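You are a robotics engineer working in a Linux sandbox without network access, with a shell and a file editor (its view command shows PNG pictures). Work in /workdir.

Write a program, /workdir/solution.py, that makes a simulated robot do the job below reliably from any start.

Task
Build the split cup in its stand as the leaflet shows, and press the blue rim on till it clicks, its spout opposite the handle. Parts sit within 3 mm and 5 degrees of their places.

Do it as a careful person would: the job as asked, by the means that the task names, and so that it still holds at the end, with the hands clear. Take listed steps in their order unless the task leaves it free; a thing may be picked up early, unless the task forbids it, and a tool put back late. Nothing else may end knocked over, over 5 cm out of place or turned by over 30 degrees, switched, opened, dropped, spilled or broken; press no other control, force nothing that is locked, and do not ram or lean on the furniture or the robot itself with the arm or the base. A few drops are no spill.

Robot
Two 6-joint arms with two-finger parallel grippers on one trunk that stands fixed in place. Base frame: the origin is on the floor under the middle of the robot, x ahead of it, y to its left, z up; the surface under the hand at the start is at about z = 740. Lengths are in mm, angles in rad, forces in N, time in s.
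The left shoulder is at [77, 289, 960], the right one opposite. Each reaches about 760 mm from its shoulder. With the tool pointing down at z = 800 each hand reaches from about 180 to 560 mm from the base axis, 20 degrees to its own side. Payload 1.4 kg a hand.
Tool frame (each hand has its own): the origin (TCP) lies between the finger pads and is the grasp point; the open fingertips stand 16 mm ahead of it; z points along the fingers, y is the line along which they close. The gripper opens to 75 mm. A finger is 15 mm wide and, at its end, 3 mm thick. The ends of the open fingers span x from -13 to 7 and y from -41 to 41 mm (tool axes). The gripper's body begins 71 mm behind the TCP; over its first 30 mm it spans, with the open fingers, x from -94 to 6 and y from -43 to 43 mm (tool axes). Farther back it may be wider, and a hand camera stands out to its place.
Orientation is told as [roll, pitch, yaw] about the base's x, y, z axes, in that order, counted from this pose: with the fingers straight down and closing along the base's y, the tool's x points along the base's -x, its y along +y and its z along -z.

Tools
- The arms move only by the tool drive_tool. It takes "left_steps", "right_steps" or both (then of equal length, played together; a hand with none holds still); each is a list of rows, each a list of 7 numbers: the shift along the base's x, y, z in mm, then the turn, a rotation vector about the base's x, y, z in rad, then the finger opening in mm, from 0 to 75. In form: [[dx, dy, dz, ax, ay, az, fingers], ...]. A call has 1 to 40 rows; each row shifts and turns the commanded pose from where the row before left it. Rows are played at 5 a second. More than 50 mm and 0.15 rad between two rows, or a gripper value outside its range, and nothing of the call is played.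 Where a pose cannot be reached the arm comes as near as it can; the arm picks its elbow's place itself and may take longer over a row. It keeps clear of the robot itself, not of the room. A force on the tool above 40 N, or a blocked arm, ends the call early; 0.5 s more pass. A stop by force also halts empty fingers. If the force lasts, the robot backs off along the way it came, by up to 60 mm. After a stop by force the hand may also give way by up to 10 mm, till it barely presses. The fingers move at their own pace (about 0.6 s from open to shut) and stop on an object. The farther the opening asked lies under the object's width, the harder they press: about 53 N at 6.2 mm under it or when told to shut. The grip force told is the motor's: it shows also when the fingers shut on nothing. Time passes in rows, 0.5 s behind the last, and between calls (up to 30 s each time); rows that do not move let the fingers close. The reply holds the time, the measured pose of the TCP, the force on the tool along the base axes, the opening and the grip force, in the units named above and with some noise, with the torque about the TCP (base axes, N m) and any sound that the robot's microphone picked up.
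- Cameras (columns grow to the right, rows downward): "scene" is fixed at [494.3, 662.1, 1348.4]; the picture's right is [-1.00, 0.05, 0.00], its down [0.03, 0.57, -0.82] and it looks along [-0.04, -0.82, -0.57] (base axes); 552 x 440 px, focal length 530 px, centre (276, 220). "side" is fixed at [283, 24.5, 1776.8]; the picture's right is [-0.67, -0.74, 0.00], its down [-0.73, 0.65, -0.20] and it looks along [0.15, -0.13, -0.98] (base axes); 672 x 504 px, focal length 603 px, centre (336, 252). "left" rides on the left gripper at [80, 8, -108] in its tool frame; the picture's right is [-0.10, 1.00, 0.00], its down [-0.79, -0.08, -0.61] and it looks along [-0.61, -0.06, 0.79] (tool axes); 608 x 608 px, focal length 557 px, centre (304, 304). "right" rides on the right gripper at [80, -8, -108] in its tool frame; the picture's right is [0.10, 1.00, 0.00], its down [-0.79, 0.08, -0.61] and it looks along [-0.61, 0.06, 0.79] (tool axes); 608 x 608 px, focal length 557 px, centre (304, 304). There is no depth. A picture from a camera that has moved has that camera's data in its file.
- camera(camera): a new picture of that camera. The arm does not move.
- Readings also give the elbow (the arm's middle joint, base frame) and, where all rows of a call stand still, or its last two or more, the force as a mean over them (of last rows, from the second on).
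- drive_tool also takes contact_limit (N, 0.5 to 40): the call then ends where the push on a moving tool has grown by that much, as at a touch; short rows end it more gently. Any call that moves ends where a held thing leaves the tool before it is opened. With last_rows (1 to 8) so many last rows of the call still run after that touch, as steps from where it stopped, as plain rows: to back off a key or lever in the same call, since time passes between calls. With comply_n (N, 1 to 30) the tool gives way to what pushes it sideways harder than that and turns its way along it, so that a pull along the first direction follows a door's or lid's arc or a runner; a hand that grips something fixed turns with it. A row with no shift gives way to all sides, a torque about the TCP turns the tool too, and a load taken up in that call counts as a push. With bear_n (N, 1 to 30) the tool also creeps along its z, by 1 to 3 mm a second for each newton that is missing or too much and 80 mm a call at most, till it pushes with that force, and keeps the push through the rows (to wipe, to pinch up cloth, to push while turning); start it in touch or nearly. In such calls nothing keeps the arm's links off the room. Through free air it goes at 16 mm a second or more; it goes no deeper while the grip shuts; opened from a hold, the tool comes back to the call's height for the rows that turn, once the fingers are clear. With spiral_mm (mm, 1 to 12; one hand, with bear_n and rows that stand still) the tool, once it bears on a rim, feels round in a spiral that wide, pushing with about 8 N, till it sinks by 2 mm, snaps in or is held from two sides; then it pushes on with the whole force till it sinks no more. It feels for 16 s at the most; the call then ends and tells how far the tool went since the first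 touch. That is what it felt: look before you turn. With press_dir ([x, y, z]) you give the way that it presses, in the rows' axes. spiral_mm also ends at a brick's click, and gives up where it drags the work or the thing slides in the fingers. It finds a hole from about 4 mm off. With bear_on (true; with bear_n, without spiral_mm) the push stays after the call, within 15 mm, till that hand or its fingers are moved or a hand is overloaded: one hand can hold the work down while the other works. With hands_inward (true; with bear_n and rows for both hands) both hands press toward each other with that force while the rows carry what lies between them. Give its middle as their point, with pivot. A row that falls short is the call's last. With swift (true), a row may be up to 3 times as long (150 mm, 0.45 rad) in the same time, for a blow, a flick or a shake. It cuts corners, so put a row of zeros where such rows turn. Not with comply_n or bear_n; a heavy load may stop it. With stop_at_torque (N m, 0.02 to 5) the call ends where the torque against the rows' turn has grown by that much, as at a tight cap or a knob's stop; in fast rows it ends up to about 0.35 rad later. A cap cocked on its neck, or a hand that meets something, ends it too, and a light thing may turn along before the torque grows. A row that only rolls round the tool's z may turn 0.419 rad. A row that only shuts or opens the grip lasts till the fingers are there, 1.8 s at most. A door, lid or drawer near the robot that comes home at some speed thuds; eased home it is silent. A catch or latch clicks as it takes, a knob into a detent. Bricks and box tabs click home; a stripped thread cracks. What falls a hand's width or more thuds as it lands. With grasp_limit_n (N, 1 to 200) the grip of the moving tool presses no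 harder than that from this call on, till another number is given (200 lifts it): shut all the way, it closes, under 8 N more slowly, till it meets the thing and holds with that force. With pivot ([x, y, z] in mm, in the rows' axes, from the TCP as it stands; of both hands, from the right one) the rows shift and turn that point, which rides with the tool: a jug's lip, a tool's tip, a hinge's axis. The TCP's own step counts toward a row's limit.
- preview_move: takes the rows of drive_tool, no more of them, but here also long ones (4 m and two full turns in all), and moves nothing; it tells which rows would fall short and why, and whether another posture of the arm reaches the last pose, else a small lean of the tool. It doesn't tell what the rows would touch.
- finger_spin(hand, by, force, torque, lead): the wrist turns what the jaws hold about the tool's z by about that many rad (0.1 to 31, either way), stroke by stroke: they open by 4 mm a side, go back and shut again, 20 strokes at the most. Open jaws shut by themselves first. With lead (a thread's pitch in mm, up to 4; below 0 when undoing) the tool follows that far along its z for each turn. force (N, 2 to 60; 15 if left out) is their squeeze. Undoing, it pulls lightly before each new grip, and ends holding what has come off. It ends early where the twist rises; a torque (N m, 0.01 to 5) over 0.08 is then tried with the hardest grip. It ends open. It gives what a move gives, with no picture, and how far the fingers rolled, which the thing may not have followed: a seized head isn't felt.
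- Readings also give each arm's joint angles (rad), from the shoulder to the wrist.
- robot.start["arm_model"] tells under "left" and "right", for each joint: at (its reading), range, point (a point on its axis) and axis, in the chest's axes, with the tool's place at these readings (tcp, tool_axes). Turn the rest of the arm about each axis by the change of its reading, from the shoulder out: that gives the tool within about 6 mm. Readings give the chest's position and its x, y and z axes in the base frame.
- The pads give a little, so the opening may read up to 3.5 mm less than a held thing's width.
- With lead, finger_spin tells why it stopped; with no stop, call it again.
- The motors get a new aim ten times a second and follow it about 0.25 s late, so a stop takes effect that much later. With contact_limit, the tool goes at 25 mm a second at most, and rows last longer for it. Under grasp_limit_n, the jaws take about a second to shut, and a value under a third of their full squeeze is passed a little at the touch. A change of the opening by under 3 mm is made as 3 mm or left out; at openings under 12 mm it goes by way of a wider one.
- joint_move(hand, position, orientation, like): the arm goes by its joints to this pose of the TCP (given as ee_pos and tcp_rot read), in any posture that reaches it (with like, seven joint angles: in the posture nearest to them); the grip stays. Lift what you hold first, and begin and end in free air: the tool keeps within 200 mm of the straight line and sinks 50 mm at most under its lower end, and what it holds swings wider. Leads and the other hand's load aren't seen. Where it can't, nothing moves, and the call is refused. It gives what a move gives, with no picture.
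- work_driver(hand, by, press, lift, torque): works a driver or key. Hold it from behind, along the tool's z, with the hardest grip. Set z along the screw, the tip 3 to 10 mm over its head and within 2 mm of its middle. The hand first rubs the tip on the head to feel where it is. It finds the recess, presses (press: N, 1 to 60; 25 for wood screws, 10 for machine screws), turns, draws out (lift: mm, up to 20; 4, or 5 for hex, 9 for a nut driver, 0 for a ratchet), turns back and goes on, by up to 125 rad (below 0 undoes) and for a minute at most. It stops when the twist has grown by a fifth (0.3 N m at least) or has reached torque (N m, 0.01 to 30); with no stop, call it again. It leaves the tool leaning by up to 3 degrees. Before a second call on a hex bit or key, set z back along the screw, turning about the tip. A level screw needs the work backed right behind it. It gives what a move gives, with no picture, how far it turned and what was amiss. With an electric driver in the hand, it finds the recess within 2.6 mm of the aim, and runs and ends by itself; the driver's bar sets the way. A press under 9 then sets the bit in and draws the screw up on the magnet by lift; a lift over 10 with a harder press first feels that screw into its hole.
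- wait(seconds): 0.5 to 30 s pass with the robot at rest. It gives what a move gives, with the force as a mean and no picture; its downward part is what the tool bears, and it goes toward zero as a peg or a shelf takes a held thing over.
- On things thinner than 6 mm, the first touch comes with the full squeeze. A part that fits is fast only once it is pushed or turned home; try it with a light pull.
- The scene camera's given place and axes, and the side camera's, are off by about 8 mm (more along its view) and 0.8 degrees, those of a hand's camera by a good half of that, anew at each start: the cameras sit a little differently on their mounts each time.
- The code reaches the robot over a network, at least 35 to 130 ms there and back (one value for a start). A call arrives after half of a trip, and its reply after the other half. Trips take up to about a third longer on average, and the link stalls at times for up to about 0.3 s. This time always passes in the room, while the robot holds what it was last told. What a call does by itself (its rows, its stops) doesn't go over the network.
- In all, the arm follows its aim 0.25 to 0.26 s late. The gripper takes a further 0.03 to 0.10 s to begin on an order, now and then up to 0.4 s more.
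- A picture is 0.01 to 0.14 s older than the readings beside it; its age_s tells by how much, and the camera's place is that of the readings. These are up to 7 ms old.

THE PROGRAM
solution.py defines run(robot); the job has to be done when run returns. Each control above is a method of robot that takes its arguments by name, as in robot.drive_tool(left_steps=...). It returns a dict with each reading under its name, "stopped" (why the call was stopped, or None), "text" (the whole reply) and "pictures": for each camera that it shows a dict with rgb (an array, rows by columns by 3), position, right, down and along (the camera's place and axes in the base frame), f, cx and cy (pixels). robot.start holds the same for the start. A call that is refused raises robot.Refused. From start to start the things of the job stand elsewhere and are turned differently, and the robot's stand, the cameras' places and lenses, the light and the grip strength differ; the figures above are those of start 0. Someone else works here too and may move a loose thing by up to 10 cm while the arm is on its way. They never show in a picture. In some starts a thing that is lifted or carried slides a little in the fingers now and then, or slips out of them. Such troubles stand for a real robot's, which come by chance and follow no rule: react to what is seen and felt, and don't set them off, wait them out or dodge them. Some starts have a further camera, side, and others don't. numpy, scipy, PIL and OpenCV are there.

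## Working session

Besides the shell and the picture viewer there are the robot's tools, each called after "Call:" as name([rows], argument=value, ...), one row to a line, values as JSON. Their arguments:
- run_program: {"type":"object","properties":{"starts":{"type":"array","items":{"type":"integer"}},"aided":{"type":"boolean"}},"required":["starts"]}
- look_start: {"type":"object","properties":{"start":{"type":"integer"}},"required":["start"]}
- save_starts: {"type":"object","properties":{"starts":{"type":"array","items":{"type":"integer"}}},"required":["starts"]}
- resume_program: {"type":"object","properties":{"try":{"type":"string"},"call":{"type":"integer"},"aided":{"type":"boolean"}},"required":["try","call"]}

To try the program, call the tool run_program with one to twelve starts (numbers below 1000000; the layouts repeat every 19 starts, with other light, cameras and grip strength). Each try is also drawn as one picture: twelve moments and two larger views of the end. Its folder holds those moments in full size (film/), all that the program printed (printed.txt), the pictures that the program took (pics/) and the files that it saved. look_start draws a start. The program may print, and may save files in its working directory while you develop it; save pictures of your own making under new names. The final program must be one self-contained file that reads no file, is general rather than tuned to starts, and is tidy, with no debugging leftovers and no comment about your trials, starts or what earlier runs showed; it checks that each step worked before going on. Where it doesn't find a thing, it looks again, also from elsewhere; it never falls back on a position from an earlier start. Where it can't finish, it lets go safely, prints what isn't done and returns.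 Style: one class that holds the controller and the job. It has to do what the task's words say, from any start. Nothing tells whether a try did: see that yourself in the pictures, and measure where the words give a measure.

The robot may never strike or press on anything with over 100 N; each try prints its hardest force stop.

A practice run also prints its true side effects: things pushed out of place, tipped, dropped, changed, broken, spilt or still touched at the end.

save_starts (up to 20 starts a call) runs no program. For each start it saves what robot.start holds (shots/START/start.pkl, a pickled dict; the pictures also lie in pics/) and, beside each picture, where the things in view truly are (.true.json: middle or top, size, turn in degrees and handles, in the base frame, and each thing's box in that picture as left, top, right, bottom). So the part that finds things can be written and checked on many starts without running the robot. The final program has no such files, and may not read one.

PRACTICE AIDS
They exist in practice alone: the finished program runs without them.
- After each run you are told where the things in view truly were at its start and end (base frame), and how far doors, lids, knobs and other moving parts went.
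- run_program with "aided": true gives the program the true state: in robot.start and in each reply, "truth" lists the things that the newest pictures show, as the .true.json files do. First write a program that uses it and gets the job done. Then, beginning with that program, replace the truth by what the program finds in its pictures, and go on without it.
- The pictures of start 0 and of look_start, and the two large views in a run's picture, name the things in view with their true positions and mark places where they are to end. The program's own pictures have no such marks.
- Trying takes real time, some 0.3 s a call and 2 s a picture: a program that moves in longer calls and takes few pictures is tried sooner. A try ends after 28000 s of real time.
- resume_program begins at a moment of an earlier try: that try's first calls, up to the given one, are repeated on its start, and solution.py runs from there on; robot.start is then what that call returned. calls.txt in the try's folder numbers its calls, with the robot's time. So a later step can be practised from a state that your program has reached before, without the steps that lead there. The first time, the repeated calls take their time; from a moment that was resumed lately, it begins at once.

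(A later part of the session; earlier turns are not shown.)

```bash
cd /workdir && wc -l src/*.py && cat src/c_arm.py && cat src/e_move.py
```

```text
  215 src/a_geometry.py
  238 src/b_vision.py
  204 src/c_arm.py
  299 src/d_see.py
  196 src/e_move.py
  136 src/f_job.py
  257 src/g_do.py
  160 src/z_dev.py
 1705 total


# ---------------------------------------------------------------- the arms

SIDES = {"left": 1, "right": -1}
OTHER = {"left": "right", "right": "left"}
SHOULDER = np.array([60.0, 300.0, 960.0])
SHOULDER_OFFSET, UPPER_ARM, FOREARM, WRIST_LINK = 20.0, 264.0, np.array([245.0, 0, 60.0]), 74.0
WRIST_TO_TOOL = pose((166.3, 0, -44), np.array([[0, 0, 1], [0, 1, 0], [-1, 0, 0]]))
JOINT_LOW = np.array([-1.7, -1.2, 0.50, -1.50, -1.50, -2.03])
JOINT_HIGH = np.array([1.7, 2.0, 2.75, 1.50, 1.50, 2.03])
FRICTION_LAG = np.array([0.006, 0.020, 0.014, 0.011, 0.011, 0.007])  # how far a moving joint trails its command
BACKLASH = np.array([0.0025, 0.001, 0.001, 0, 0.001, 0])
LEAST_STEP = np.array([0.002, 0.006, 0.007, 0.004, 0.004, 0.004])  # how far it slips once it breaks free
STIFFNESS = np.array([80.0, 70.0, 80.0, 20.0, 10.0, 10.0]) * 1000  # N mm per rad
HAND_BODIES = [np.array(list(itertools.product(*sides)), float) for sides in (
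    ((-94, -61, -27, 6), (-44, -15, 15, 44), (-62, -90)), ((-72, -44, -16), (-28, 0, 28), (-95, -130, -170)),
    ((-15, 20, 45, 66), (-9, 9), (-108, -122)), ((68, 102), (-22, 0, 22), (-100, -134)))]
HAND_CORNERS = [(x, side * y, z) for side in (-1, 1) for x, y, z in (
    (0, 41, 16), (-94, 44, -62), (6, 44, -62), (102, 22, -100), (102, 22, -134), (-80, 38, -205), (-9, 38, -205))]
TRUNK_CORNERS = np.array([(165, 900), (135, 1060)])  # x and z of the steps of the space that the robot keeps free


def hinge(axis, angles, offset):
    """A stack of poses that shift by an offset and then turn about a coordinate axis."""
    result = np.tile(pose(offset), np.shape(angles) + (1, 1))
    a, b = (axis + 1) % 3, (axis + 2) % 3
    result[..., a, a] = result[..., b, b] = np.cos(angles)
    result[..., b, a] = np.sin(angles)
    result[..., a, b] = -np.sin(angles)
    return result


def links(hand, joints):
    """The frames of an arm's six links and of its tool."""
    q = np.moveaxis(np.asarray(joints, float), -1, 0)
    return list(itertools.accumulate([
        hinge(2, q[0], SHOULDER * (1, SIDES[hand], 1)), hinge(1, q[1], SHOULDER_OFFSET * X),
        hinge(1, q[2] - np.pi / 2, UPPER_ARM * Z), hinge(1, q[3], FOREARM), hinge(2, q[4], WRIST_LINK * X),
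        hinge(0, q[5], (0, 0, 0)), WRIST_TO_TOOL], np.matmul))


def tool_at(hand, joints):
    return links(hand, joints)[-1]


def joints_for(hand, tools):
    """Joint angles, elbow up, for one tool pose or a stack. Out of reach the elbow is straight."""
    wrist = tools @ inverse(WRIST_TO_TOOL)
    x, y, z = np.moveaxis(wrist[..., :3, 3] - SHOULDER * (1, SIDES[hand], 1), -1, 0)
    swing = np.arctan2(y, x)
    axes = hinge(2, -swing, (0, 0, 0)) @ wrist
    pitch = np.arctan2(-axes[..., 2, 0], axes[..., 0, 0])
    out, up = np.hypot(x, y) - SHOULDER_OFFSET - WRIST_LINK * np.cos(pitch), z + WRIST_LINK * np.sin(pitch)
    forearm = np.linalg.norm(FOREARM)
    bend = np.arccos(np.clip((out ** 2 + up ** 2 - UPPER_ARM ** 2 - forearm ** 2) / (2 * UPPER_ARM * forearm), -1, 1))
    shoulder = np.arctan2(out, up) - np.arctan2(forearm * np.sin(bend), UPPER_ARM + forearm * np.cos(bend))
    elbow = bend + np.arctan2(FOREARM[2], FOREARM[0])
    return np.stack([swing, shoulder, elbow, pitch - shoulder - elbow + np.pi / 2,
                     np.arcsin(np.clip(axes[..., 1, 0], -1, 1)), np.arctan2(-axes[..., 1, 2], axes[..., 1, 1])], -1)


def slack(hand, joints):
    """How far the joints can turn before they reach a limit or bring the hand too near the trunk."""
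    points = carry(tool_at(hand, joints), HAND_CORNERS)[..., None, ::2]
    room = (points - TRUNK_CORNERS).max(-1).min((-1, -2))
    return np.minimum(np.minimum(joints - JOINT_LOW, JOINT_HIGH - joints).min(-1), room / 400)


def tool_jacobian(hand, joints):
    """The tool's twist for each joint."""
    frames = links(hand, joints)
    back = inverse(frames[-1])
    return np.transpose([adjoint(back @ frame)[:, 3 + axis] for frame, axis in zip(frames, (2, 1, 1, 1, 2, 0))])


def camera_mount(hand):
    along = unit((-0.609, -0.060 * SIDES[hand], 0.791))
    down = unit(np.cross(along, (-0.098 * SIDES[hand], 0.995, 0)))
    return pose((80, 8 * SIDES[hand], -108), np.c_[np.cross(down, along), down, along])


def finger_points(opening, side, zs, swell=0.0):
    """Points round a finger at some places along it, in the tool frame."""
    sections = np.array(FINGER, float)
    points = []
    for z in zs:
        back, front, inner, outer = (np.interp(z, sections[:, 0], column) for column in sections.T[1:])
        points += [(x, side * (opening / 2 + y), z + swell) for y in (inner - swell, outer + swell)
                   for x in np.linspace(back - swell, front + swell, 2 + int((front - back) / 22))]
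    return np.array(points)


def hand_points(opening):
    """Points on the fingers, and on the rest of the gripper, camera and wrist, in the tool frame."""
    fingers = [finger_points(opening, side, (16, 13, 7, 0, -8, -18, -30, -46, -57)) for side in (-1, 1)]
    return np.concatenate(fingers), np.concatenate(HAND_BODIES)


def arm_bodies(hand, joints):
    """Points round the forearm and the wrist, for one posture or a stack."""
    frames = links(hand, joints)
    sleeve = [(x, y, z + x * FOREARM[2] / FOREARM[0]) for x in np.linspace(-35, 275, 8) for y in (-40, 40)
              for z in (-35, 35)]
    return [carry(frames[2], sleeve), carry(frames[3], list(itertools.product((35, 105), (-38, 38), (-35, 30, 95))))]


def arm_points(hand, joints, opening):
    """Points on the hand and along the arm, for one posture or a stack."""
    fingers, body = hand_points(opening)
    return np.concatenate([carry(tool_at(hand, joints), np.r_[fingers[::4], body]), *arm_bodies(hand, joints)], -2)


def make_gauge(shift, angle, frame=np.eye(4)):
    """Maps a twist of the tool to multiples of tolerances along and about the axes of a frame that rides on it."""
    return adjoint(inverse(frame)) / np.r_[np.broadcast_to(shift, 3), np.broadcast_to(angle, 3)][:, None]


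def relief_cells(points):
    cells = np.rint((points[..., :2] - RELIEF_GRID[0, 0, :2]) / RELIEF_CELL).astype(int)
    return tuple(np.moveaxis(np.clip(cells, 0, np.array(RELIEF_GRID.shape[:2]) - 1), -1, 0))


def headroom(heights, clouds):
    """How far each cloud of points stays above a height map."""
    return (clouds[..., 2] - heights[relief_cells(clouds)]).min(-1)


RELIEF_CELL = 2
RELIEF_GRID = np.moveaxis(np.mgrid[100:900:RELIEF_CELL, -750:750:RELIEF_CELL, TABLE_TOP:TABLE_TOP + 1], 0, -1)[:, :, 0]
REST = {hand: pose((290, 400 * side, 1010), turn(0.35 * side * Z) @ turn((np.pi - 0.3) * Y))
        for hand, side in SIDES.items()}
RAISE = np.array([0, -1.0, 0.3, 0, 0, 0])  # a change of posture that lifts the whole hand
LONGEST_ROW = (48, 0.145)
TRAVEL_STEP = np.array([0.06, 0.07, 0.08, 0.10, 0.11, 0.13])
JOINT_SETS = np.array(list(itertools.product((0, 1), repeat=6)))[1:]
AIM = unit((0, -0.14, 1))  # the line of sight of a hand's camera that passes well clear of its fingers
OUTLOOKS = twist([np.r_[0, 0, 0, (Rotation.from_euler("ZYZ", angles, degrees=True)
                                  * Rotation.from_rotvec(np.cross(AIM, Z))).as_rotvec()]
                  for angles in itertools.product(range(0, 360, 15), range(112, 180, 13), range(0, 360, 20))])


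# ---------------------------------------------------------------- ways to hold the parts

PAD = np.array([0.0, 0.0, 9.0])  # the middle of the fingers' rounded ends, in the tool frame
TIP_RADIUS = 7
PRESSERS = np.array([pose(rotation=turn((roll, 0, 0)) @ turn((0, np.pi - pitch, 0)) @ turn((0, 0, yaw)))
                     for roll in np.radians(range(-40, 41, 10)) for pitch in np.radians(range(0, 51, 5))
                     for yaw in np.radians(range(-90, 91, 15))])


def pinches(point, closing, inward, leans, width, opening, merit=0.0, centred=0.0):
    """Grips with the pads on a point, the fingers leaning by some degrees about the line on which they close.

    With centred, the fingers' cross section that far behind the point is centred on it.
    """
    result = []
    for side, lean in itertools.product((-1, 1), np.radians(leans)):
        y = side * unit(closing)
        across = np.cross(y, inward)
        axes = turn(-lean * y) @ np.c_[across, y, inward]
        aside = centred * (np.tan(np.radians(43) - lean) - np.tan(lean)) / 2
        result.append({"tool": pose(point + aside * across - axes @ PAD, axes), "width": width, "opening": opening,
                       "away": -inward, "merit": merit - 0.25 * (lean - 0.35) ** 2})
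    return result


def round_pinches(a, b, z, degrees, **options):
    return [grip for t in np.radians(degrees) for grip in
            pinches(np.array([a * np.cos(t), b * np.sin(t), z]), (b * np.cos(t), a * np.sin(t), 0), -Z, **options)]


def cup_grips():
    wall = {"leans": range(-10, 51, 5), "centred": 12}
    return (round_pinches(65, 53, 70, (0, 180), width=4, opening=24, **wall)
            + round_pinches(65, 53, 70, (-16, 16, 164, 196), width=4, opening=18, merit=-0.04, **wall)
            + round_pinches(65, 50.2, 70, (90,), width=10, opening=28, merit=-0.08, **wall))


def rim_grips():
    return round_pinches(66, 54, 9, range(-216, 37, 12), leans=range(-10, 51, 5), width=12, opening=28, centred=3)


def handle_grips():
    grips = []
    for side in (-1, 1):
        grips += pinches(np.array([2 * side, 3.5, 29.3]), Z, -side * X, range(0, 46, 15), 13.4, 30, centred=5)
        for y, z, width, merit in ((-16.8, 4, 13.3, 0), (-16.8, -14, 13.3, 0), (-16.8, -28, 13.3, -0.2),
                                   (20.5, 0, 6.1, -0.4), (0, 27, 47, -0.4)):
            grips += pinches(np.array([2 * side, y, z]), Y, -side * X, range(-30, 51, 10), width, width + 15, merit)
    for y, z, inward in ((-15, 28, Y), (-16, 4, Y), (-6, 29, -Z), (-13, -24, -Y), (14, 29, -Y), (-17, -26, Z)):
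        grips += pinches(np.array([0.0, y, z]), X, inward, range(-45, 61, 15), 16, 34)
    return grips


def divider_grips():
    """By the faces of the tab, or by its edges where the divider lies flat."""
    grips = pinches(88 * Z, X, -Z, range(0, 66, 5), 2.4, 18)
    for side in (-1, 1):
        grips += pinches(np.array([4.8 * side, 0, 91]), Y, -side * X, range(0, 46, 5), 28, 42, merit=-0.2)
    return grips


GRIPS = {"cup": cup_grips(), "rim": rim_grips(), "handle": handle_grips(), **dict.fromkeys(DIVIDERS, divider_grips())}

    # ------------------------------------------------------------ keeping clear

    def tool_of(self, hand, joints):
        return tool_at(hand, joints + self.offsets[hand]) @ self.local[f"{hand} tool"]

    def joints_of(self, hand, tools):
        return joints_for(hand, tools @ inverse(self.local[f"{hand} tool"])) - self.offsets[hand]

    def relief(self, *omitted):
        """Height maps of what stands on the table: a sharp one, one with a wide margin and one with a narrow one."""
        heights = np.full(RELIEF_GRID.shape[:2], TABLE_TOP, np.float32)
        if "board" in self.local:
            cells = carry(self.where(None, "board"), RELIEF_GRID)
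            leaflets = 2.5 * (cells[..., 1] - BOARD_OUTLINE[1][1] - 8 + np.maximum(np.abs(cells[..., 0]) - 330, 0) / 2)
            heights += self.ground_level(cells) - cells[..., 2] + np.clip(leaflets, 0, 280)
        else:
            heights += 130
        for name in self.things():
            if name not in (*omitted, *map(self.held, SIDES)):
                faces = carry(self.where(name), SOLIDS[name]["faces"])
                faces, layer = faces[np.ptp(faces, axis=1).max(1) < 200], np.zeros_like(heights)
                for face in faces[np.argsort(faces[..., 2].max(1))]:
                    cv2.fillConvexPoly(layer, np.array(relief_cells(face)[::-1], np.int32).T.copy(), face[:, 2].max())
                heights = np.maximum(heights, layer)
        heights[RELIEF_GRID[..., 0] < TRUNK_CORNERS[0, 0] - 45] = TRUNK_CORNERS[0, 1]
        return [cv2.dilate(heights, cv2.getStructuringElement(cv2.MORPH_ELLIPSE, (size, size))) for size in (3, 19, 7)]

    def arm_cloud(self, hand, joints, loaded=True):
        """Points on an arm and on what it holds, for one posture or a stack."""
        name = self.held(hand)
        load = carry(self.local[name], SOLIDS[name]["points"]) if name and loaded else np.zeros((0, 3))
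        return np.concatenate([arm_points(hand, joints + self.offsets[hand], self.opening[hand]),
                               carry(self.tool_of(hand, joints), load)], -2)

    def apart(self, hand, clouds, postures=(), loaded=True):
        """How near each cloud of points comes to the other arm, as it stands and in some further postures."""
        other = OTHER[hand]
        tree = cKDTree(self.arm_cloud(other, np.array([self.joints[other], *postures]), loaded).reshape(-1, 3))
        return np.minimum(tree.query(clouds, distance_upper_bound=120)[0].min(-1), 120)

    def route(self, hand, goal, gap):
        """Postures on a way to a goal that keeps clear of the things and, by a gap, of the other arm; or None."""
        start, wide = self.joints[hand], self.relief()[1]
        ends = self.arm_cloud(hand, np.array([start, goal]))
        height, gap = np.minimum(headroom(wide, ends) - 3, 25), min(self.apart(hand, ends[0]) - 5, gap)
        spare = min(*slack(hand, np.array([start, goal])), 0) - 0.01
        if self.apart(hand, ends[1]) < gap:
            return None
        rest, random = self.joints_of(hand, REST[hand]), np.random.default_rng(0)
        ways = [[start, start + first * RAISE, *middle, goal + last * RAISE, goal]
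                for middle in ([], [(start + goal + rest) / 3 + 0.3 * RAISE], [rest + 0.2 * RAISE])
                for first, last in sorted(itertools.product((0, 0.12, 0.3, 0.55), repeat=2), key=sum)]
        ways += [[start, *(end + size * (RAISE + 0.6 * random.standard_normal(6)) for end in (start, goal)), goal]
                 for size in np.linspace(0.1, 0.6, 400)]
        for way in ways:
            path = np.concatenate([np.linspace(a, b, 2 + int(np.abs((b - a) / TRAVEL_STEP).max()))[1:]
                                   for a, b in zip(way, way[1:])])
            if slack(hand, path).min() > spare:
                clouds = self.arm_cloud(hand, path)
                needed = (height + 0.3 * np.linalg.norm(clouds[:, None, 0] - ends[:, 0], axis=2)).min(1)
                if (headroom(wide, clouds) > np.minimum(needed, 25)).all() and self.apart(hand, clouds).min() > gap:
                    return path
        return None

    # ------------------------------------------------------------ moving

    def play(self, commands):
        """Command a series of postures for one hand or for both. Tells whether all of them were played."""
        steps = {}
        for hand, postures in commands.items():
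            tools = tool_at(hand, [self.command[hand], *np.clip(postures, JOINT_LOW - 0.025, JOINT_HIGH + 0.025)])
            steps[hand] = np.array([np.r_[b[:3, 3] - a[:3, 3], untwist(b @ inverse(a))[3:]]
                                    for a, b in zip(tools, tools[1:])])
            self.command[hand] = joints_for(hand, tools[-1])
        sizes = np.linalg.norm(np.reshape(list(steps.values()), (len(steps), -1, 2, 3)), axis=3) / LONGEST_ROW
        counts = 1 + sizes.max((0, 2)).astype(int)
        rows = {hand: np.c_[step / counts[:, None], np.full(len(step), self.opening[hand])].repeat(counts, 0).tolist()
                for hand, step in steps.items()}
        loads = list(map(self.held, SIDES))
        for first in range(0, counts.sum(), 40):
            self.absorb(self.robot.drive_tool(**{f"{hand}_steps": rows[hand][first:first + 40] for hand in rows}))
            if self.reply["stopped"] or "short" in self.reply["text"] or loads != list(map(self.held, SIDES)):
                self.command.update({hand: self.joints[hand] for hand in rows})
                return False
        return True

    def touches(self, hand):
        return self.reply[f"{hand}_contact_force"][2] > 9

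    def follow(self, hand, path, free=True):
        """Lead the joints along a path, each commanded ahead by its friction. In free air that lead is learnt."""
        start = believed = self.joints[hand]
        command, heading, commands = self.command[hand], np.zeros(6), []
        lead = self.lead[hand]
        command = np.clip(command, start + 0.8 * lead[0], start + 0.8 * lead[1])
        for goal in path:
            ahead = goal - believed
            moving = (np.abs(ahead) > 0.6 * LEAST_STEP) | (ahead * heading > 0)
            self.came_from[hand] = np.where(moving & (ahead * heading <= 0), believed, self.came_from[hand])
            heading, believed = np.where(moving, np.sign(ahead), heading), np.where(moving, goal, believed)
            command = np.where(moving, goal + np.where(ahead > 0, lead[1], lead[0]), command)
            commands.append(command)
        played = self.play({hand: [*commands, command]})
        if played and free and not self.touches(hand):
            for row, sign in enumerate((-1, 1)):
                seen = np.clip(command - self.joints[hand], *np.sort(np.outer((0.1, 2.5), sign * FRICTION_LAG), 0))
                lead[row] += 0.5 * (heading == sign) * (seen - lead[row])
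        return played

    def straight(self, hand, tool, step=12.0, free=True):
        now = self.where(f"{hand} tool")
        count = 1 + int(np.linalg.norm(untwist(inverse(now) @ tool) * np.repeat((1, 120), 3)) / step)
        return self.follow(hand, self.joints_of(hand, blend(now, tool, np.arange(1, count + 1) / count)), free)

    def miss(self, hand, tool, gauge):
        """How far a hand is from a pose, by a gauge that weighs each direction by its tolerance."""
        return gauge @ untwist(inverse(self.where(f"{hand} tool")) @ tool)

    def reach(self, hand, tool, gauge, tries=6):
        """Go straight to a pose, then nudge the few joints that best make up for what friction has left."""
        if np.linalg.norm(self.miss(hand, tool, make_gauge(8, 0.06))) > 1 and not self.straight(hand, tool):
            return False
        for _ in range(tries):
            error = self.miss(hand, tool, gauge)
            if error @ error < 1 or self.touches(hand):
                break
            effect = gauge @ tool_jacobian(hand, self.posture(hand))
            steps = np.linalg.pinv(np.concatenate([effect * JOINT_SETS[:, None], np.tile(8 * np.eye(6), (63, 1, 1))], 1)
                                   )[..., :6] @ error
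            steps = JOINT_SETS * np.sign(steps) * np.maximum(np.abs(steps), LEAST_STEP)
            scatter = JOINT_SETS @ ((0.5 * LEAST_STEP * effect) ** 2).sum(0)
            best = steps[(((error - steps @ effect.T) ** 2).sum(1) + scatter).argmin()]
            if not self.follow(hand, [self.joints[hand] + best]):
                return False
        return True

    def travel(self, hand, goal, gap=50, ask=True):
        """Go to a posture through free air. The other arm, if it is idle, can be asked to give way."""
        path = self.route(hand, goal, gap)
        if path is None and ask and self.opening[OTHER[hand]] > 0 and self.retire(OTHER[hand]):
            path = self.route(hand, goal, gap)
        if path is None:
            return False
        before = path[-3] if len(path) > 2 else self.joints[hand]
        return self.follow(hand, [*path[:-2], *(goal + (before - goal) * share for share in (0.45, 0.15, 0))])

    def retire(self, hand):
        return self.travel(hand, self.joints_of(hand, REST[hand]), ask=False)

    def withdraw(self):
        for hand in [hand for hand in SIDES if not self.retire(hand)]:
            self.retire(hand)

    def above(self, hand, tool, height):
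        """The pose that lies a height over another, or as much of that height as the arm reaches."""
        tools = np.array([pose(up * Z) @ tool for up in np.linspace(height, 0, 16)])
        return tools[np.minimum(slack(hand, self.joints_of(hand, tools)), 0.01).argmax()]

    def approach(self, hand, tool, height, clearance=0):
        """Go to a height over a pose, with the other arm out of the way down to it and up to a clearance over it."""
        postures = [self.joints_of(hand, self.above(hand, tool, up)) for up in (height, 0, clearance)]
        if self.apart(hand, self.arm_cloud(hand, np.array(postures))).min() < 55:
            self.retire(OTHER[hand])
        return self.travel(hand, postures[0])

    def rise(self, hand, height, free=True):
        return self.straight(hand, self.above(hand, self.where(f"{hand} tool"), height), free=free)

    def set_fingers(self, hand, opening):
        self.opening[hand] = opening
        self.play({hand: [self.command[hand]] * 3})

    def viewpoints(self, hand, target, wish, distance, postures):
        """Some free postures from which a hand's camera sees a place from about a direction and a distance."""
        tools = pose(target) @ OUTLOOKS[:, None] @ [pose(-distance * scale * AIM) for scale in (0.85, 1, 1.25, 1.6)]
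        eyes = tools.reshape(-1, 4, 4)
        joints = self.joints_of(hand, eyes @ inverse(self.local[hand]))
        lines = eyes[:, :3, 3] - target
        merit = (unit(lines) @ unit(wish) - 0.4 * np.abs(np.log(np.linalg.norm(lines, axis=1) / distance))
                 - 0.025 * np.linalg.norm(joints - self.joints[hand], axis=1))
        usable = np.flatnonzero(slack(hand, joints) > 0.06)
        sharp, wide, _ = self.relief()
        for batch in np.array_split(usable[np.argsort(-merit[usable])], 1 + len(usable) // 700):
            clouds = self.arm_cloud(hand, joints[batch])
            batch = batch[(headroom(wide, clouds) > 35) & (self.apart(hand, clouds, postures) > 60)]
            if len(batch):
                rays = target + unit(lines[batch])[:, None] * np.arange(75, 0.8 * distance, 15)[:, None]
                blocked = (0.7 * (headroom(sharp, rays) < 0)
                           + 0.02 * np.maximum(35 - self.apart(hand, rays, postures, loaded=False), 0))
                yield joints[batch[(merit[batch] - blocked).argmax()]]

    def watch(self, hand, target, wish, distance, postures=()):
        """Bring a free hand's camera to bear on a place, clear of the other arm also in some further postures."""
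        self.opening[hand] = 75
        return any(self.travel(hand, joints) for joints in self.viewpoints(hand, target, wish, distance, postures))
```

```bash
cd /workdir && cat src/g_do.py
```

```text
    # ------------------------------------------------------------ taking and putting down

    def take(self, name, hand, grip, trust):
        """Grip a part and lift it. Unless it is trusted to be there, it has to show on the way. Tells if it is held."""
        def target(up):
            return pose(up * Z) @ self.where(name) @ grip["tool"]

        self.opening[hand] = grip["opening"]
        lift = max(self.climb(name), 120 * self.where(name)[2, 2] * (name in DIVIDERS), HOVER)
        if not self.approach(hand, target(0), HOVER, lift):
            return False
        for up, tolerance in ((28, 2.0), (0, 1.0), (0, 1.0)):
            trust = self.look(hand, name)["seen"][name] or trust
            gauge = make_gauge(np.array([2.5, 1.2, 2.0]) * tolerance, 0.04, pose(PAD))
            if not (trust and self.reach(hand, target(up), gauge)):
                self.rise(hand, HOVER)
                return False
        if self.touches(hand):
            self.bear([hand], 1)
        self.set_fingers(hand, 0)
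        if not max(grip["width"] - 4.5, 0.5) < self.width(hand) < grip["width"] + 4:
            self.set_fingers(hand, grip["opening"])
            self.rise(hand, HOVER)
            return False
        self.grips[hand], pads = grip, grip["tool"] @ pose(PAD)
        self.attach(name, f"{hand} tool", doubt((1, 3, 1), (0.04, 0.02, 0.05), pads))
        flatness = 1 if grip["width"] < 3 else 4
        self.expect(name, inverse(grip["tool"]), flatness ** 2 * doubt((50, 0.4, 50), (0.01, 1, 0.01), pads))
        if self.rise(hand, 30, free=False):
            self.rise(hand, lift - 30)
        self.holds(hand, [hand])
        return self.held(hand) == name

    def holds(self, hand, cameras, *others):
        """Look at how a hand holds its part, which may have slid, and at other things. Tells whether it was seen."""
        name = self.held(hand)
        if name is None:
            return False
        pads = inverse(self.local[name]) @ pose(PAD)
        views = [self.look(camera, *others) for camera in cameras]
        for slide, swing in ((1.0, 0.015), (6.0, 0.15)):
            self.attach(name, self.parent[name], doubt((slide, slide / 10, slide), (swing / 8, swing, swing / 8), pads))
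            seen = [self.sight(view, name) for view in views]
            if False not in seen:
                break
        return any(seen)

    def let_go(self, hand, parent):
        """Open the fingers just enough, and draw them off the part."""
        name, grip = self.held(hand), self.grips[hand]
        self.follow(hand, [self.joints[hand]], free=False)
        if name:
            self.attach(name, parent, doubt((2.5, 2.5, 6), 0.04, pose(SOLIDS[name]["middle"])))
        self.set_fingers(hand, max(grip["width"] + 9, 13))
        self.straight(hand, self.where(f"{hand} tool") @ pose(30 * grip["away"] @ grip["tool"][:3, :3]), 8, free=False)
        self.rise(hand, HOVER - 25)

    def put_down(self, name, hand, spot):
        def target(up):
            return pose(up * Z) @ spot @ inverse(self.local[name])

        if self.approach(hand, target(0), HOVER):
            self.holds(hand, [hand])
            if self.held(hand) and self.reach(hand, target(10), make_gauge(4, 0.03)):
                self.straight(hand, target(-2), 6, free=False)
                self.let_go(hand, "board")

    def set_aside(self, hand):
        """Put what a hand still holds down on the open table, turned as it is."""
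        name = self.held(hand)
        spots = self.free_spots(name, resting(name, np.degrees(untwist(self.where(name))[3:])))
        spare = slack(hand, self.joints_of(hand, np.array(spots) @ inverse(self.local[name])))
        for index in np.argsort(-spare)[:3]:
            if self.held(hand):
                self.put_down(name, hand, spots[index])
        if self.held(hand):
            raise RuntimeError(f"the {name} could not be put down")

    # ------------------------------------------------------------ fitting the parts

    def offset(self, name):
        """How far a part is from its place, as a twist of that point of it which is level with the place's mouth."""
        parent, goal, depth = GOALS[name]
        frame = inverse(goal @ ENTRY[name]) @ self.where(name, parent) @ ENTRY[name]
        level = pose(np.clip(depth - frame[2, 3], 0, depth) * Z)
        return untwist(inverse(level) @ frame @ level)

    def sits(self, name, above=0.0):
        """Whether a part is in its place, or on its way in and no more than so far above it."""
        allowance = np.multiply(above > 0, (0, 0, above, 0.04, 0.04, 0))
        return (np.abs(self.offset(name)) < PLAY[name] + allowance).all()

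    def jostle(self):
        """Allow for the play of the cup in its stand after a touch."""
        if self.parent["cup"] == "stand":
            self.attach("cup", "stand", doubt((0.5, 0.5, 0.05), (0.001, 0.001, 0.015)))

    def insert(self, name, hand):
        """Lower a held part into its place, steering by both hands' cameras. On its way down it squares the cup."""
        parent, goal, depth = GOALS[name]
        other, entered = OTHER[hand], max(depth - 14, 0)

        def target(up):
            skew = self.offset("cup")[5] if parent == "cup" and up < entered - 5 else 0
            return self.where(parent) @ flat_pose(0, 0, up, -skew) @ goal @ inverse(self.local[name])

        def gauge(scale):
            return make_gauge(*(scale * np.array(part) for part in AIMING[name]), self.local[name] @ ENTRY[name])

        def seen():
            self.jostle()
            return self.holds(hand, cameras, *dict.fromkeys(("stand", parent)))

        def aim(up):
            for _ in range(4):
                self.reach(hand, target(up), gauge(1))
                if not seen():
                    return False
                if np.linalg.norm(self.miss(hand, target(up), gauge(1.4))) < 1:
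                    break
            return True

        if not self.approach(hand, target(0), depth + 25):
            return
        mouth = (self.where(parent) @ pose(depth * Z) @ goal @ ENTRY[name])[:3, 3]
        wish = np.multiply(WATCH_FROM[name], (1, SIDES[other], 1))
        watching = self.watch(other, mouth, wish, 240, [self.joints_of(hand, target(0))])
        cameras = [other, hand] if watching else [hand, *self.fixed]
        if not seen():
            return
        for _ in range(5):
            if not (self.held(hand) and aim(depth + 7)):
                return
            self.straight(hand, target(entered - 2), 5, free=False)
            if not seen():
                return
            if self.sits(name, entered + 3):
                break
            self.straight(hand, target(depth + 10), 8, free=False)
        else:
            return
        for up in np.linspace(entered, 0, 1 + int(np.ceil(entered / 25)))[1:]:
            if self.held(hand):
                self.straight(hand, target(up), 7, free=False)
        if name == "handle" and seen():
            aim(2)
        self.let_go(hand, parent)

    def presser(self, hand, name, place):
        """The axes in which a hand's shut fingertips can best press down on a place on a part, or None."""
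        tools = pose(place + TIP_RADIUS * Z) @ PRESSERS @ pose(-PAD)
        joints = self.joints_of(hand, tools)
        spare = np.minimum(slack(hand, joints), slack(hand, self.joints_of(hand, pose(40 * Z) @ tools)))
        sharp, wide, _ = self.relief(name)
        fingers, body = hand_points(6)
        bulk = np.concatenate([carry(tools, body), *arm_bodies(hand, joints)], 1)
        aside = ((bulk[..., 1] - self.where("cup")[1, 3]) * SIDES[hand]).min(1)
        merit = -tools[:, 2, 2] - 0.5 * np.exp(-np.abs(spare) / 0.1) + 0.005 * np.minimum(aside, 40)
        usable = (spare > 0.04) & (headroom(wide, bulk) > 10) & (headroom(sharp, carry(tools, fingers)) > 0)
        return tools[usable][merit[usable].argmax(), :3, :3] if usable.any() else None

    def poise(self, hand, name, point, sink):
        """Set a hand's shut fingertips on a point of a part, and lower them so much farther."""
        def target(up):
            return pose(carry(self.where(name), point) + (TIP_RADIUS + up) * Z, axes) @ pose(-PAD)

        axes = self.presser(hand, name, carry(self.where(name), point))
        self.opening[hand] = 0
        if axes is None or not self.travel(hand, self.joints_of(hand, target(40)), gap=25):
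            return False
        for up in (12, 8):
            self.look(hand, name)
            self.reach(hand, target(up), make_gauge((1.2, 1.2, 4), 0.1, pose(PAD, axes.T)))
        return self.straight(hand, target(-sink), 4, free=False)

    def bear(self, hands, force):
        """Command the joints so far ahead that their springs push each hand's fingertips down with a force."""
        commands = {}
        for hand in hands:
            push = -force * self.where(f"{hand} tool")[2, :3]
            strain = tool_jacobian(hand, self.posture(hand)).T @ np.r_[push, np.cross(PAD, push)] / STIFFNESS
            command = self.joints[hand] + strain + np.clip(strain, -FRICTION_LAG, FRICTION_LAG)
            commands[hand] = np.linspace(self.command[hand], command, 5)[1:]
        return self.play(commands)

    def press_home(self, name):
        """Push a part down into its place; the rim at both ends at once, harder and harder till it clicks."""
        points = PRESS_AT[name]
        sink = 1 if name == "rim" else self.offset(name)[2]
        if all(self.poise(hand, name, point, sink) for hand, point in points.items()):
            for force in (5, 9, 13, 17, 21, 26) if name == "rim" else (5,):
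                if self.clicked or not self.bear(points, force):
                    break
            self.bear(points, 0)
        for hand in points:
            self.rise(hand, HOVER)
            self.set_fingers(hand, 50)
        self.attach(name, self.parent[name], doubt((1.5, 1.5, 2 + abs(sink)), 0.03, pose(SOLIDS[name]["middle"])))

    def inspect(self, name):
        """Look at a part in or near its place with both hands' cameras. Tells whether it was seen there."""
        self.jostle()
        seen = [self.look(hand, *dict.fromkeys(("stand", "cup", name)))["seen"][name] for hand in SIDES]
        return any(seen) and self.sits(name, GOALS[name][2])

    def place(self, name):
        """Bring a part into its place, taking it anew wherever it ends up instead."""
        trust = self.clicked = False
        tried = []
        for _ in range(12):
            hand, grip, spot = self.plan(name, tried)
            origin = self.middle(name)
            if self.take(name, hand, grip, trust):
                if spot is None:
                    self.insert(name, hand)
                else:
                    self.put_down(name, hand, spot)
            if self.held(hand):
                self.set_aside(hand)
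            for _ in range(4):
                if not (self.sits(name, GOALS[name][2]) and self.inspect(name)):
                    break
                self.attach(name, GOALS[name][0], 0.0)
                if self.clicked if name == "rim" else self.sits(name):
                    if name == "cup":
                        self.expect(name, GOALS[name][1], doubt((0.8, 0.8, 0.3), (0.002, 0.002, 0.05)))
                    return
                if name in PRESS_AT:
                    self.press_home(name)
            before = self.middle(name)
            if not self.confirm(name):
                self.find(name, before)
            trust = np.linalg.norm(self.middle(name) - origin) < 5
            if trust:
                tried.append((hand, grip))
        raise RuntimeError(f"the {name} could not be put in its place")

    def build(self):
        """Do the job; where that fails, put down what is held and tell what is left."""
        try:
            self.survey()
            for name in GOALS:
                self.place(name)
                self.done.append(name)
        except (RuntimeError, self.robot.Refused) as trouble:
            print(f"Stopped: {trouble}. Not in place: {', '.join(name for name in GOALS if name not in self.done)}.")
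        try:
            for hand in filter(self.held, SIDES):
                self.set_aside(hand)
            self.withdraw()
        except (RuntimeError, self.robot.Refused) as trouble:
            print(f"The hands are not clear: {trouble}.")


def run(robot):
    CupBuilder(robot).build()
```

```bash
cd /workdir && cat src/d_see.py
```

```text
# ---------------------------------------------------------------- the job

def resting(name, *turns):
    """Poses in which a part lies on the plane z = 0, with its middle over the origin."""
    frames = []
    for degrees in turns:
        rotation = turn(np.radians(degrees))
        lowest = (SOLIDS[name]["corners"] @ rotation[2]).min()
        frames.append(pose(-rotation @ SOLIDS[name]["middle"] * (1, 1, 0) - lowest * Z, rotation))
    return frames


RESTS = {"stand": resting("stand", 0 * X), "cup": resting("cup", 0 * X), "rim": resting("rim", 0 * X),
         "handle": resting("handle", 90 * Y, -90 * Y, -90 * X, 90 * X, 180 * X),
         **{name: resting(name, 90 * Y) for name in DIVIDERS}}
HALF_TURN = flat_pose(0, 0, 0, np.pi)
NODES = [f"{hand} {part}" for hand in SIDES for part in ("joints", "tool")] + [*SIDES, "scene", "side", *SOLIDS]
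SPAN = {name: slice(6 * index, 6 * index + 6) for index, name in enumerate(NODES)}
WANDER = doubt(1.2, 0.006, pose((0, 0, -100)))  # how far a hand strays from what its calibrated joints tell
GOOD_FIT, CLEAR_FIT = 0.40, 0.50  # the share of its edges that must show to keep track of a thing, and to find it
IN_RACK = doubt((0.8, 3, 0.3), (0.004, 0.03, 0.015))
HOVER, LEAST_LIFT = 60, 32

# In the leaflet's order: what each part goes into, its pose there, and how far above that pose it first meets it.
GOALS = {"cup": ("stand", pose(STAND_FLOOR * Z), 12.5),
         **{name: ("cup", pose((slot, 0, CUP_FLOOR)), 79) for name, slot in zip(DIVIDERS, (0, 22, -22, 44, -44))},
         "handle": ("cup", pose((0, -84.3, 43.6)), 31.5),
         "rim": ("cup", pose(76.5 * Z), 8)}
ENTRY = {**dict.fromkeys(GOALS, pose()), "handle": pose((0, 20.5, -9.8))}  # the end of each part that enters first
AIMING = {**dict.fromkeys(DIVIDERS, ((0.8, 1.8, 4), (0.03, 0.03, 0.016))),  # how well it has to be aimed
          "cup": ((1.5, 1.5, 4), (0.04, 0.04, 0.02)), "handle": ((1.4, 1.0, 4), (0.04, 0.04, 0.04)),
          "rim": ((1.0, 1.0, 4), (0.03, 0.03, 0.02))}
PLAY = {**dict.fromkeys(DIVIDERS, (1.8, 3, 2.2, 0.05, 0.06, 0.04)),  # how far off it may seem while it sits right
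        "cup": (2.6, 2.6, 3, 0.035, 0.035, 0.04), "handle": (3, 3.2, 2.5, 0.075, 0.06, 0.06),
        "rim": (3.6, 3.6, 4.5, 0.07, 0.07, 0.05)}
PRESS_AT = {**dict.fromkeys(DIVIDERS, {"left": (0, 0, 105)}), "handle": {"left": (0, 4, 36)},
            "rim": {"right": (65.5, 0, 12.8), "left": (-65.5, 0, 12.8)}}
WATCH_FROM = {**dict.fromkeys(GOALS, (-0.5, 0.7, 0.65)), "cup": (-0.8, 0.5, 0.6), "handle": (-0.6, 0.7, 0.5)}


class CupBuilder:
    """Keeps a Kalman estimate of the arms' errors, the cameras and the things, and does the job with it."""

    def __init__(self, robot):
        self.robot = robot
        self.reply = robot.start
        self.joints = {hand: self.read_joints(hand) for hand in SIDES}
        self.command, self.came_from = dict(self.joints), dict(self.joints)
        self.lead = {hand: np.outer((-1, 1), FRICTION_LAG) for hand in SIDES}
        self.opening = dict.fromkeys(SIDES, 75.0)
        self.offsets = {hand: np.zeros(6) for hand in SIDES}
        self.parent, self.local = {}, {}
        self.covariance = np.zeros((6 * len(NODES),) * 2)
        pictures = robot.start["pictures"]
        self.white = {camera: white_of(picture["rgb"]) for camera, picture in pictures.items()}
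        self.fixed = [camera for camera in ("side", "scene") if camera in pictures]
        for camera in self.fixed:
            self.assume(camera, None, camera_pose(pictures[camera]), doubt((7, 7, 14), 0.012))
        self.told_mount = {hand: inverse(camera_pose(pictures[hand])) @ tool_at(hand, self.joints[hand])
                           for hand in SIDES}
        for hand in SIDES:
            span = SPAN[f"{hand} joints"]
            self.covariance[span, span] = np.diag([0.02, 0.02, 0.02, 0.035, 0.035, 0.06]) ** 2
            self.assume(f"{hand} tool", f"{hand} joints", pose(), WANDER)
            self.assume(hand, f"{hand} tool", camera_mount(hand), doubt((3, 3, 6), 0.007))
        self.done = []
        self.clicked = False
        self.grips = {}

    # ------------------------------------------------------------ the estimate

    def read_joints(self, hand):
        angles, side = self.reply[f"{hand}_joint angles"], SIDES[hand]
        return np.array([-side * angles[0], angles[1], angles[3], angles[4], side * (angles[5] - np.pi / 2),
                         -side * angles[6]])

    def posture(self, hand):
        return self.joints[hand] + self.offsets[hand]

    def locate(self, name):
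        """The pose of a node in the base frame, and its twist for each error of the estimate."""
        jacobian = np.zeros((6, len(self.covariance)))
        if name is None:
            return pose(), jacobian
        if name.endswith("joints"):
            hand = name.split()[0]
            jacobian[:, SPAN[name]] = tool_jacobian(hand, self.posture(hand))
            return tool_at(hand, self.posture(hand)), jacobian
        frame, jacobian = self.locate(self.parent[name])
        jacobian = adjoint(inverse(self.local[name])) @ jacobian
        jacobian[:, SPAN[name]] += np.eye(6)
        return frame @ self.local[name], jacobian

    def relate(self, name, base):
        (frame, jacobian), (origin, drift) = self.locate(name), self.locate(base)
        frame = inverse(origin) @ frame
        return frame, jacobian - adjoint(inverse(frame)) @ drift

    def where(self, name, base=None):
        return self.relate(name, base)[0]

    def spread(self, name, base):
        jacobian = self.relate(name, base)[1]
        return jacobian @ self.covariance @ jacobian.T

    def assume(self, name, parent, frame, spread, jacobian=0.0):
        """Give a node a new pose on a parent. Its error is new too, but for what the jacobian carries over."""
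        change = np.eye(len(self.covariance))
        change[SPAN[name]] = jacobian
        self.covariance = change @ self.covariance @ change.T
        self.covariance[SPAN[name], SPAN[name]] += spread
        self.parent[name], self.local[name] = parent, frame

    def attach(self, name, parent, spread):
        """Let a thing go with another from now on, and add some doubt about its pose."""
        frame, jacobian = self.relate(name, parent)
        self.assume(name, parent, frame, spread, jacobian)

    def correct(self, jacobian, spread, shift, information):
        """Take in a fit that shifted a relative pose, whose doubt was spread, and added information about it."""
        gain = self.covariance @ jacobian.T
        errors = gain @ np.linalg.solve(spread, shift)
        self.covariance -= gain @ np.linalg.solve(np.eye(6) + information @ spread, information) @ gain.T
        self.covariance = (self.covariance + self.covariance.T) / 2
        for name in self.local:
            self.local[name] = self.local[name] @ twist(errors[SPAN[name]])
        for hand in SIDES:
            self.offsets[hand] = self.offsets[hand] + errors[SPAN[f"{hand} joints"]]

    def expect(self, name, frame, firmness):
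        """Take in that what holds a thing keeps it near a pose, within a covariance."""
        jacobian, spread = self.relate(name, self.parent[name])[1], self.spread(name, self.parent[name])
        shift = spread @ np.linalg.solve(spread + firmness, untwist(inverse(self.local[name]) @ frame))
        self.correct(jacobian, spread, shift, np.linalg.inv(firmness))

    def absorb(self, reply):
        """Take in the readings of a move."""
        self.reply = reply
        self.clicked |= "click" in reply["text"] or "snap" in reply["text"]
        for hand in SIDES:
            self.update_joints(hand, self.read_joints(hand))
            if self.held(hand) and (self.width(hand) < 0.5 or f"({hand} hand): the held thing left" in reply["text"]):
                self.attach(self.held(hand), "board", doubt(10, 0.15))

    def update_joints(self, hand, motors):
        """The links trail their motors by the backlash. The farther they went, the less is known of the wander."""
        joints, tool = np.clip(self.came_from[hand], motors - BACKLASH, motors + BACKLASH), f"{hand} tool"
        kept = np.exp(-np.linalg.norm(joints - self.joints[hand]) / 0.6)
        self.joints[hand] = self.came_from[hand] = joints
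        self.assume(tool, self.parent[tool], twist(kept * untwist(self.local[tool])), (1 - kept ** 2) * WANDER,
                    kept * np.eye(len(self.covariance))[SPAN[tool]])

    # ------------------------------------------------------------ seeing

    def width(self, hand):
        return self.reply[f"{hand}_gripper_width"]

    def held(self, hand):
        return next((name for name in SOLIDS if self.parent.get(name) == f"{hand} tool"), None)

    def things(self):
        return [name for name in SOLIDS if name in self.local]

    def view(self, camera, picture=None):
        """A new picture, or a given one, with the robot masked out."""
        if picture is None:
            picture = self.robot.camera(camera=camera)["pictures"][camera]
            if camera in SIDES:
                self.update_joints(camera, joints_for(camera, camera_pose(picture) @ self.told_mount[camera]))
        view = make_view(camera, picture, self.white[camera])
        for hand in SIDES:
            tool = self.where(f"{hand} tool", camera)
            swell = 1.2 + min(np.sqrt(np.trace(self.spread(f"{hand} tool", camera)[:3, :3])) / 2, 4)
            bodies = [finger_points(self.width(hand), side, (near[0], far[0]), swell)
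                      for side in (-1, 1) for near, far in zip(FINGER, FINGER[1:])]
            bodies += [body + (swell + 2) * np.sign(body - body.mean(0))
                       for body in HAND_BODIES[:1 if hand == camera else None]]
            for body in bodies:
                cover(view, carry(tool, body))
            if hand != camera:
                for body in arm_bodies(hand, self.posture(hand)):
                    cover(view, carry(self.where(None, camera), body))
        return view

    def calibrate(self, hand):
        """Find how a hand's camera sits on its mount from the fingers in its first picture."""
        view = make_view(hand, self.robot.start["pictures"][hand], self.white[hand])
        self.accept(self.examine(view, f"{hand} tool", hand_solid(self.width(hand))))

    def examine(self, view, name, solid=None):
        """Fit a thing to a picture near where it is believed to be."""
        solid, camera = solid or SOLIDS[name], view["camera"]
        mean, jacobian = self.relate(name, camera)
        middle = carry(mean, solid["middle"])
        distance = np.linalg.norm(middle)
        sight_line = pose(solid["middle"], mean[:3, :3].T @ turn(np.cross(Z, unit(middle))))
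        noise = doubt(np.array([0.0012, 0.0012, 0.007]) * distance, 0.003 + 1e-5 * distance, sight_line)
        spread = jacobian @ self.covariance @ jacobian.T + noise
        others = [(SOLIDS[other], self.where(other, camera)) for other in self.things() if other != name]
        result = fit_near(view, solid, mean, spread, others)
        return result and {**result, "name": name, "jacobian": jacobian, "spread": spread,
                           "shift": untwist(inverse(mean) @ result["frame"])}

    def accept(self, result):
        """Take in a good fit. Tells whether it was good, or None if the thing was not in view."""
        if result is None:
            return None
        good = result["quality"] > GOOD_FIT and result["surprise"] < 60
        if good:
            self.correct(result["jacobian"], result["spread"], result["shift"], result["information"])
        return bool(good)

    def sight(self, view, name):
        return self.accept(self.examine(view, name))

    def forget(self, name):
        self.parent.pop(name, None)
        self.local.pop(name, None)

    def choose(self, view, name, guesses):
        """Adopt the guess (parent, pose, doubt) about a resting thing that a picture bears out best, if any."""
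        heights, trials = self.relief(name)[0], []
        for guess in guesses:
            self.assume(name, *guess)
            result = self.examine(view, name)
            if result and result["quality"] > CLEAR_FIT and result["evidence"] > 6:
                points = carry(self.where(view["camera"]) @ result["frame"], SOLIDS[name]["points"])
                if headroom(heights, points) < 0.03 * np.linalg.norm(result["frame"][:3, 3]):
                    trials.append((result["evidence"], guess))
        if trials:
            self.assume(name, *max(trials, key=lambda trial: trial[0])[1])
        if not (trials and self.sight(view, name)):
            self.forget(name)
        return name in self.local

    def ground_level(self, places):
        """The height of the board or the table at places in the board's frame."""
        low, high = BOARD_OUTLINE
        return np.where(((places[..., :2] > low) & (places[..., :2] < high)).all(-1), 0.0, -BOARD_THICKNESS)

    def search(self, view, name, hints=()):
        """Look for a thing all over a picture, and where some guesses hint that it may be."""
        self.forget(name)
        solid = SOLIDS[name]
        if name == "stand":
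            parent, level = None, (6, 6, 3)
            places = np.mgrid[300:800:6, -450:450:6, 0:1].reshape(3, -1).T + (TABLE_TOP + BOARD_THICKNESS) * Z
        else:
            parent, level = "board", (6, 6, 0.3)
            places = np.mgrid[-620:620:6, -400:220:6, 0:1].reshape(3, -1).T.astype(float)
            places[:, 2] = self.ground_level(places)
            places = places[headroom(self.relief()[0], carry(self.where("board"), places)[:, None]) > -12]
        frames = sweep(view, solid, self.where(parent, view["camera"]), RESTS[name], places)
        if name == "cup":
            frames = [frame @ flip for frame in frames[:4] for flip in (pose(), HALF_TURN)]
        guesses = [(parent, frame, doubt(level, (0.003, 0.003, 0.12), pose(solid["middle"], frame[:3, :3].T)))
                   for frame in frames]
        if name in DIVIDERS:
            guesses += [("board", rack, IN_RACK) for rack in self.free_racks()]
        return self.choose(view, name, [*guesses, *hints])

    def search_board(self, view):
        """Look for the stand, and for the board with its racks round it."""
        if not self.search(view, "stand"):
            return False
        frame, jacobian = self.locate("stand")
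        flip = HALF_TURN if frame[0, 1] < 0 else pose()
        self.assume("board", None, frame @ flip, doubt((2, 2, 0.1), (1e-3, 1e-3, 0.01)), adjoint(flip) @ jacobian)
        self.assume("stand", None, frame @ flip, 0.0, adjoint(flip) @ jacobian)
        self.attach("stand", "board", 0.0)
        if self.sight(view, "board"):
            return True
        self.forget("stand")
        self.forget("board")
        return False

    def free_racks(self):
        taken = [self.where(name, "board")[:3, 3] for name in DIVIDERS if name in self.local]
        return [pose((x, RACK_Y, 0)) for x in RACK_XS
                if all(np.linalg.norm(place - (x, RACK_Y, 0)) > 25 for place in taken)]

    def search_racks(self, view):
        """Tell by the colours of their tabs which of the missing dividers stand in which free racks."""
        missing = [name for name in DIVIDERS if name not in self.local]
        racks = self.free_racks()
        if not missing or not racks:
            return
        tab = list(itertools.product([0], (-7, 0, 7), (86, 93, 100)))
        pixels = project(view, carry(self.where("board", view["camera"]) @ racks, tab))
        votes = np.array([pixel_values(colour_map(view, DIVIDERS[name][1]) * view["free"], pixels).mean(1)
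                          for name in missing])
        for index, rack in zip(*linear_sum_assignment(-votes)):
            if votes[index, rack] > 0.5:
                self.assume(missing[index], "board", racks[rack], IN_RACK)
        for name in missing:
            if name in self.local and not self.sight(view, name):
                self.forget(name)
```

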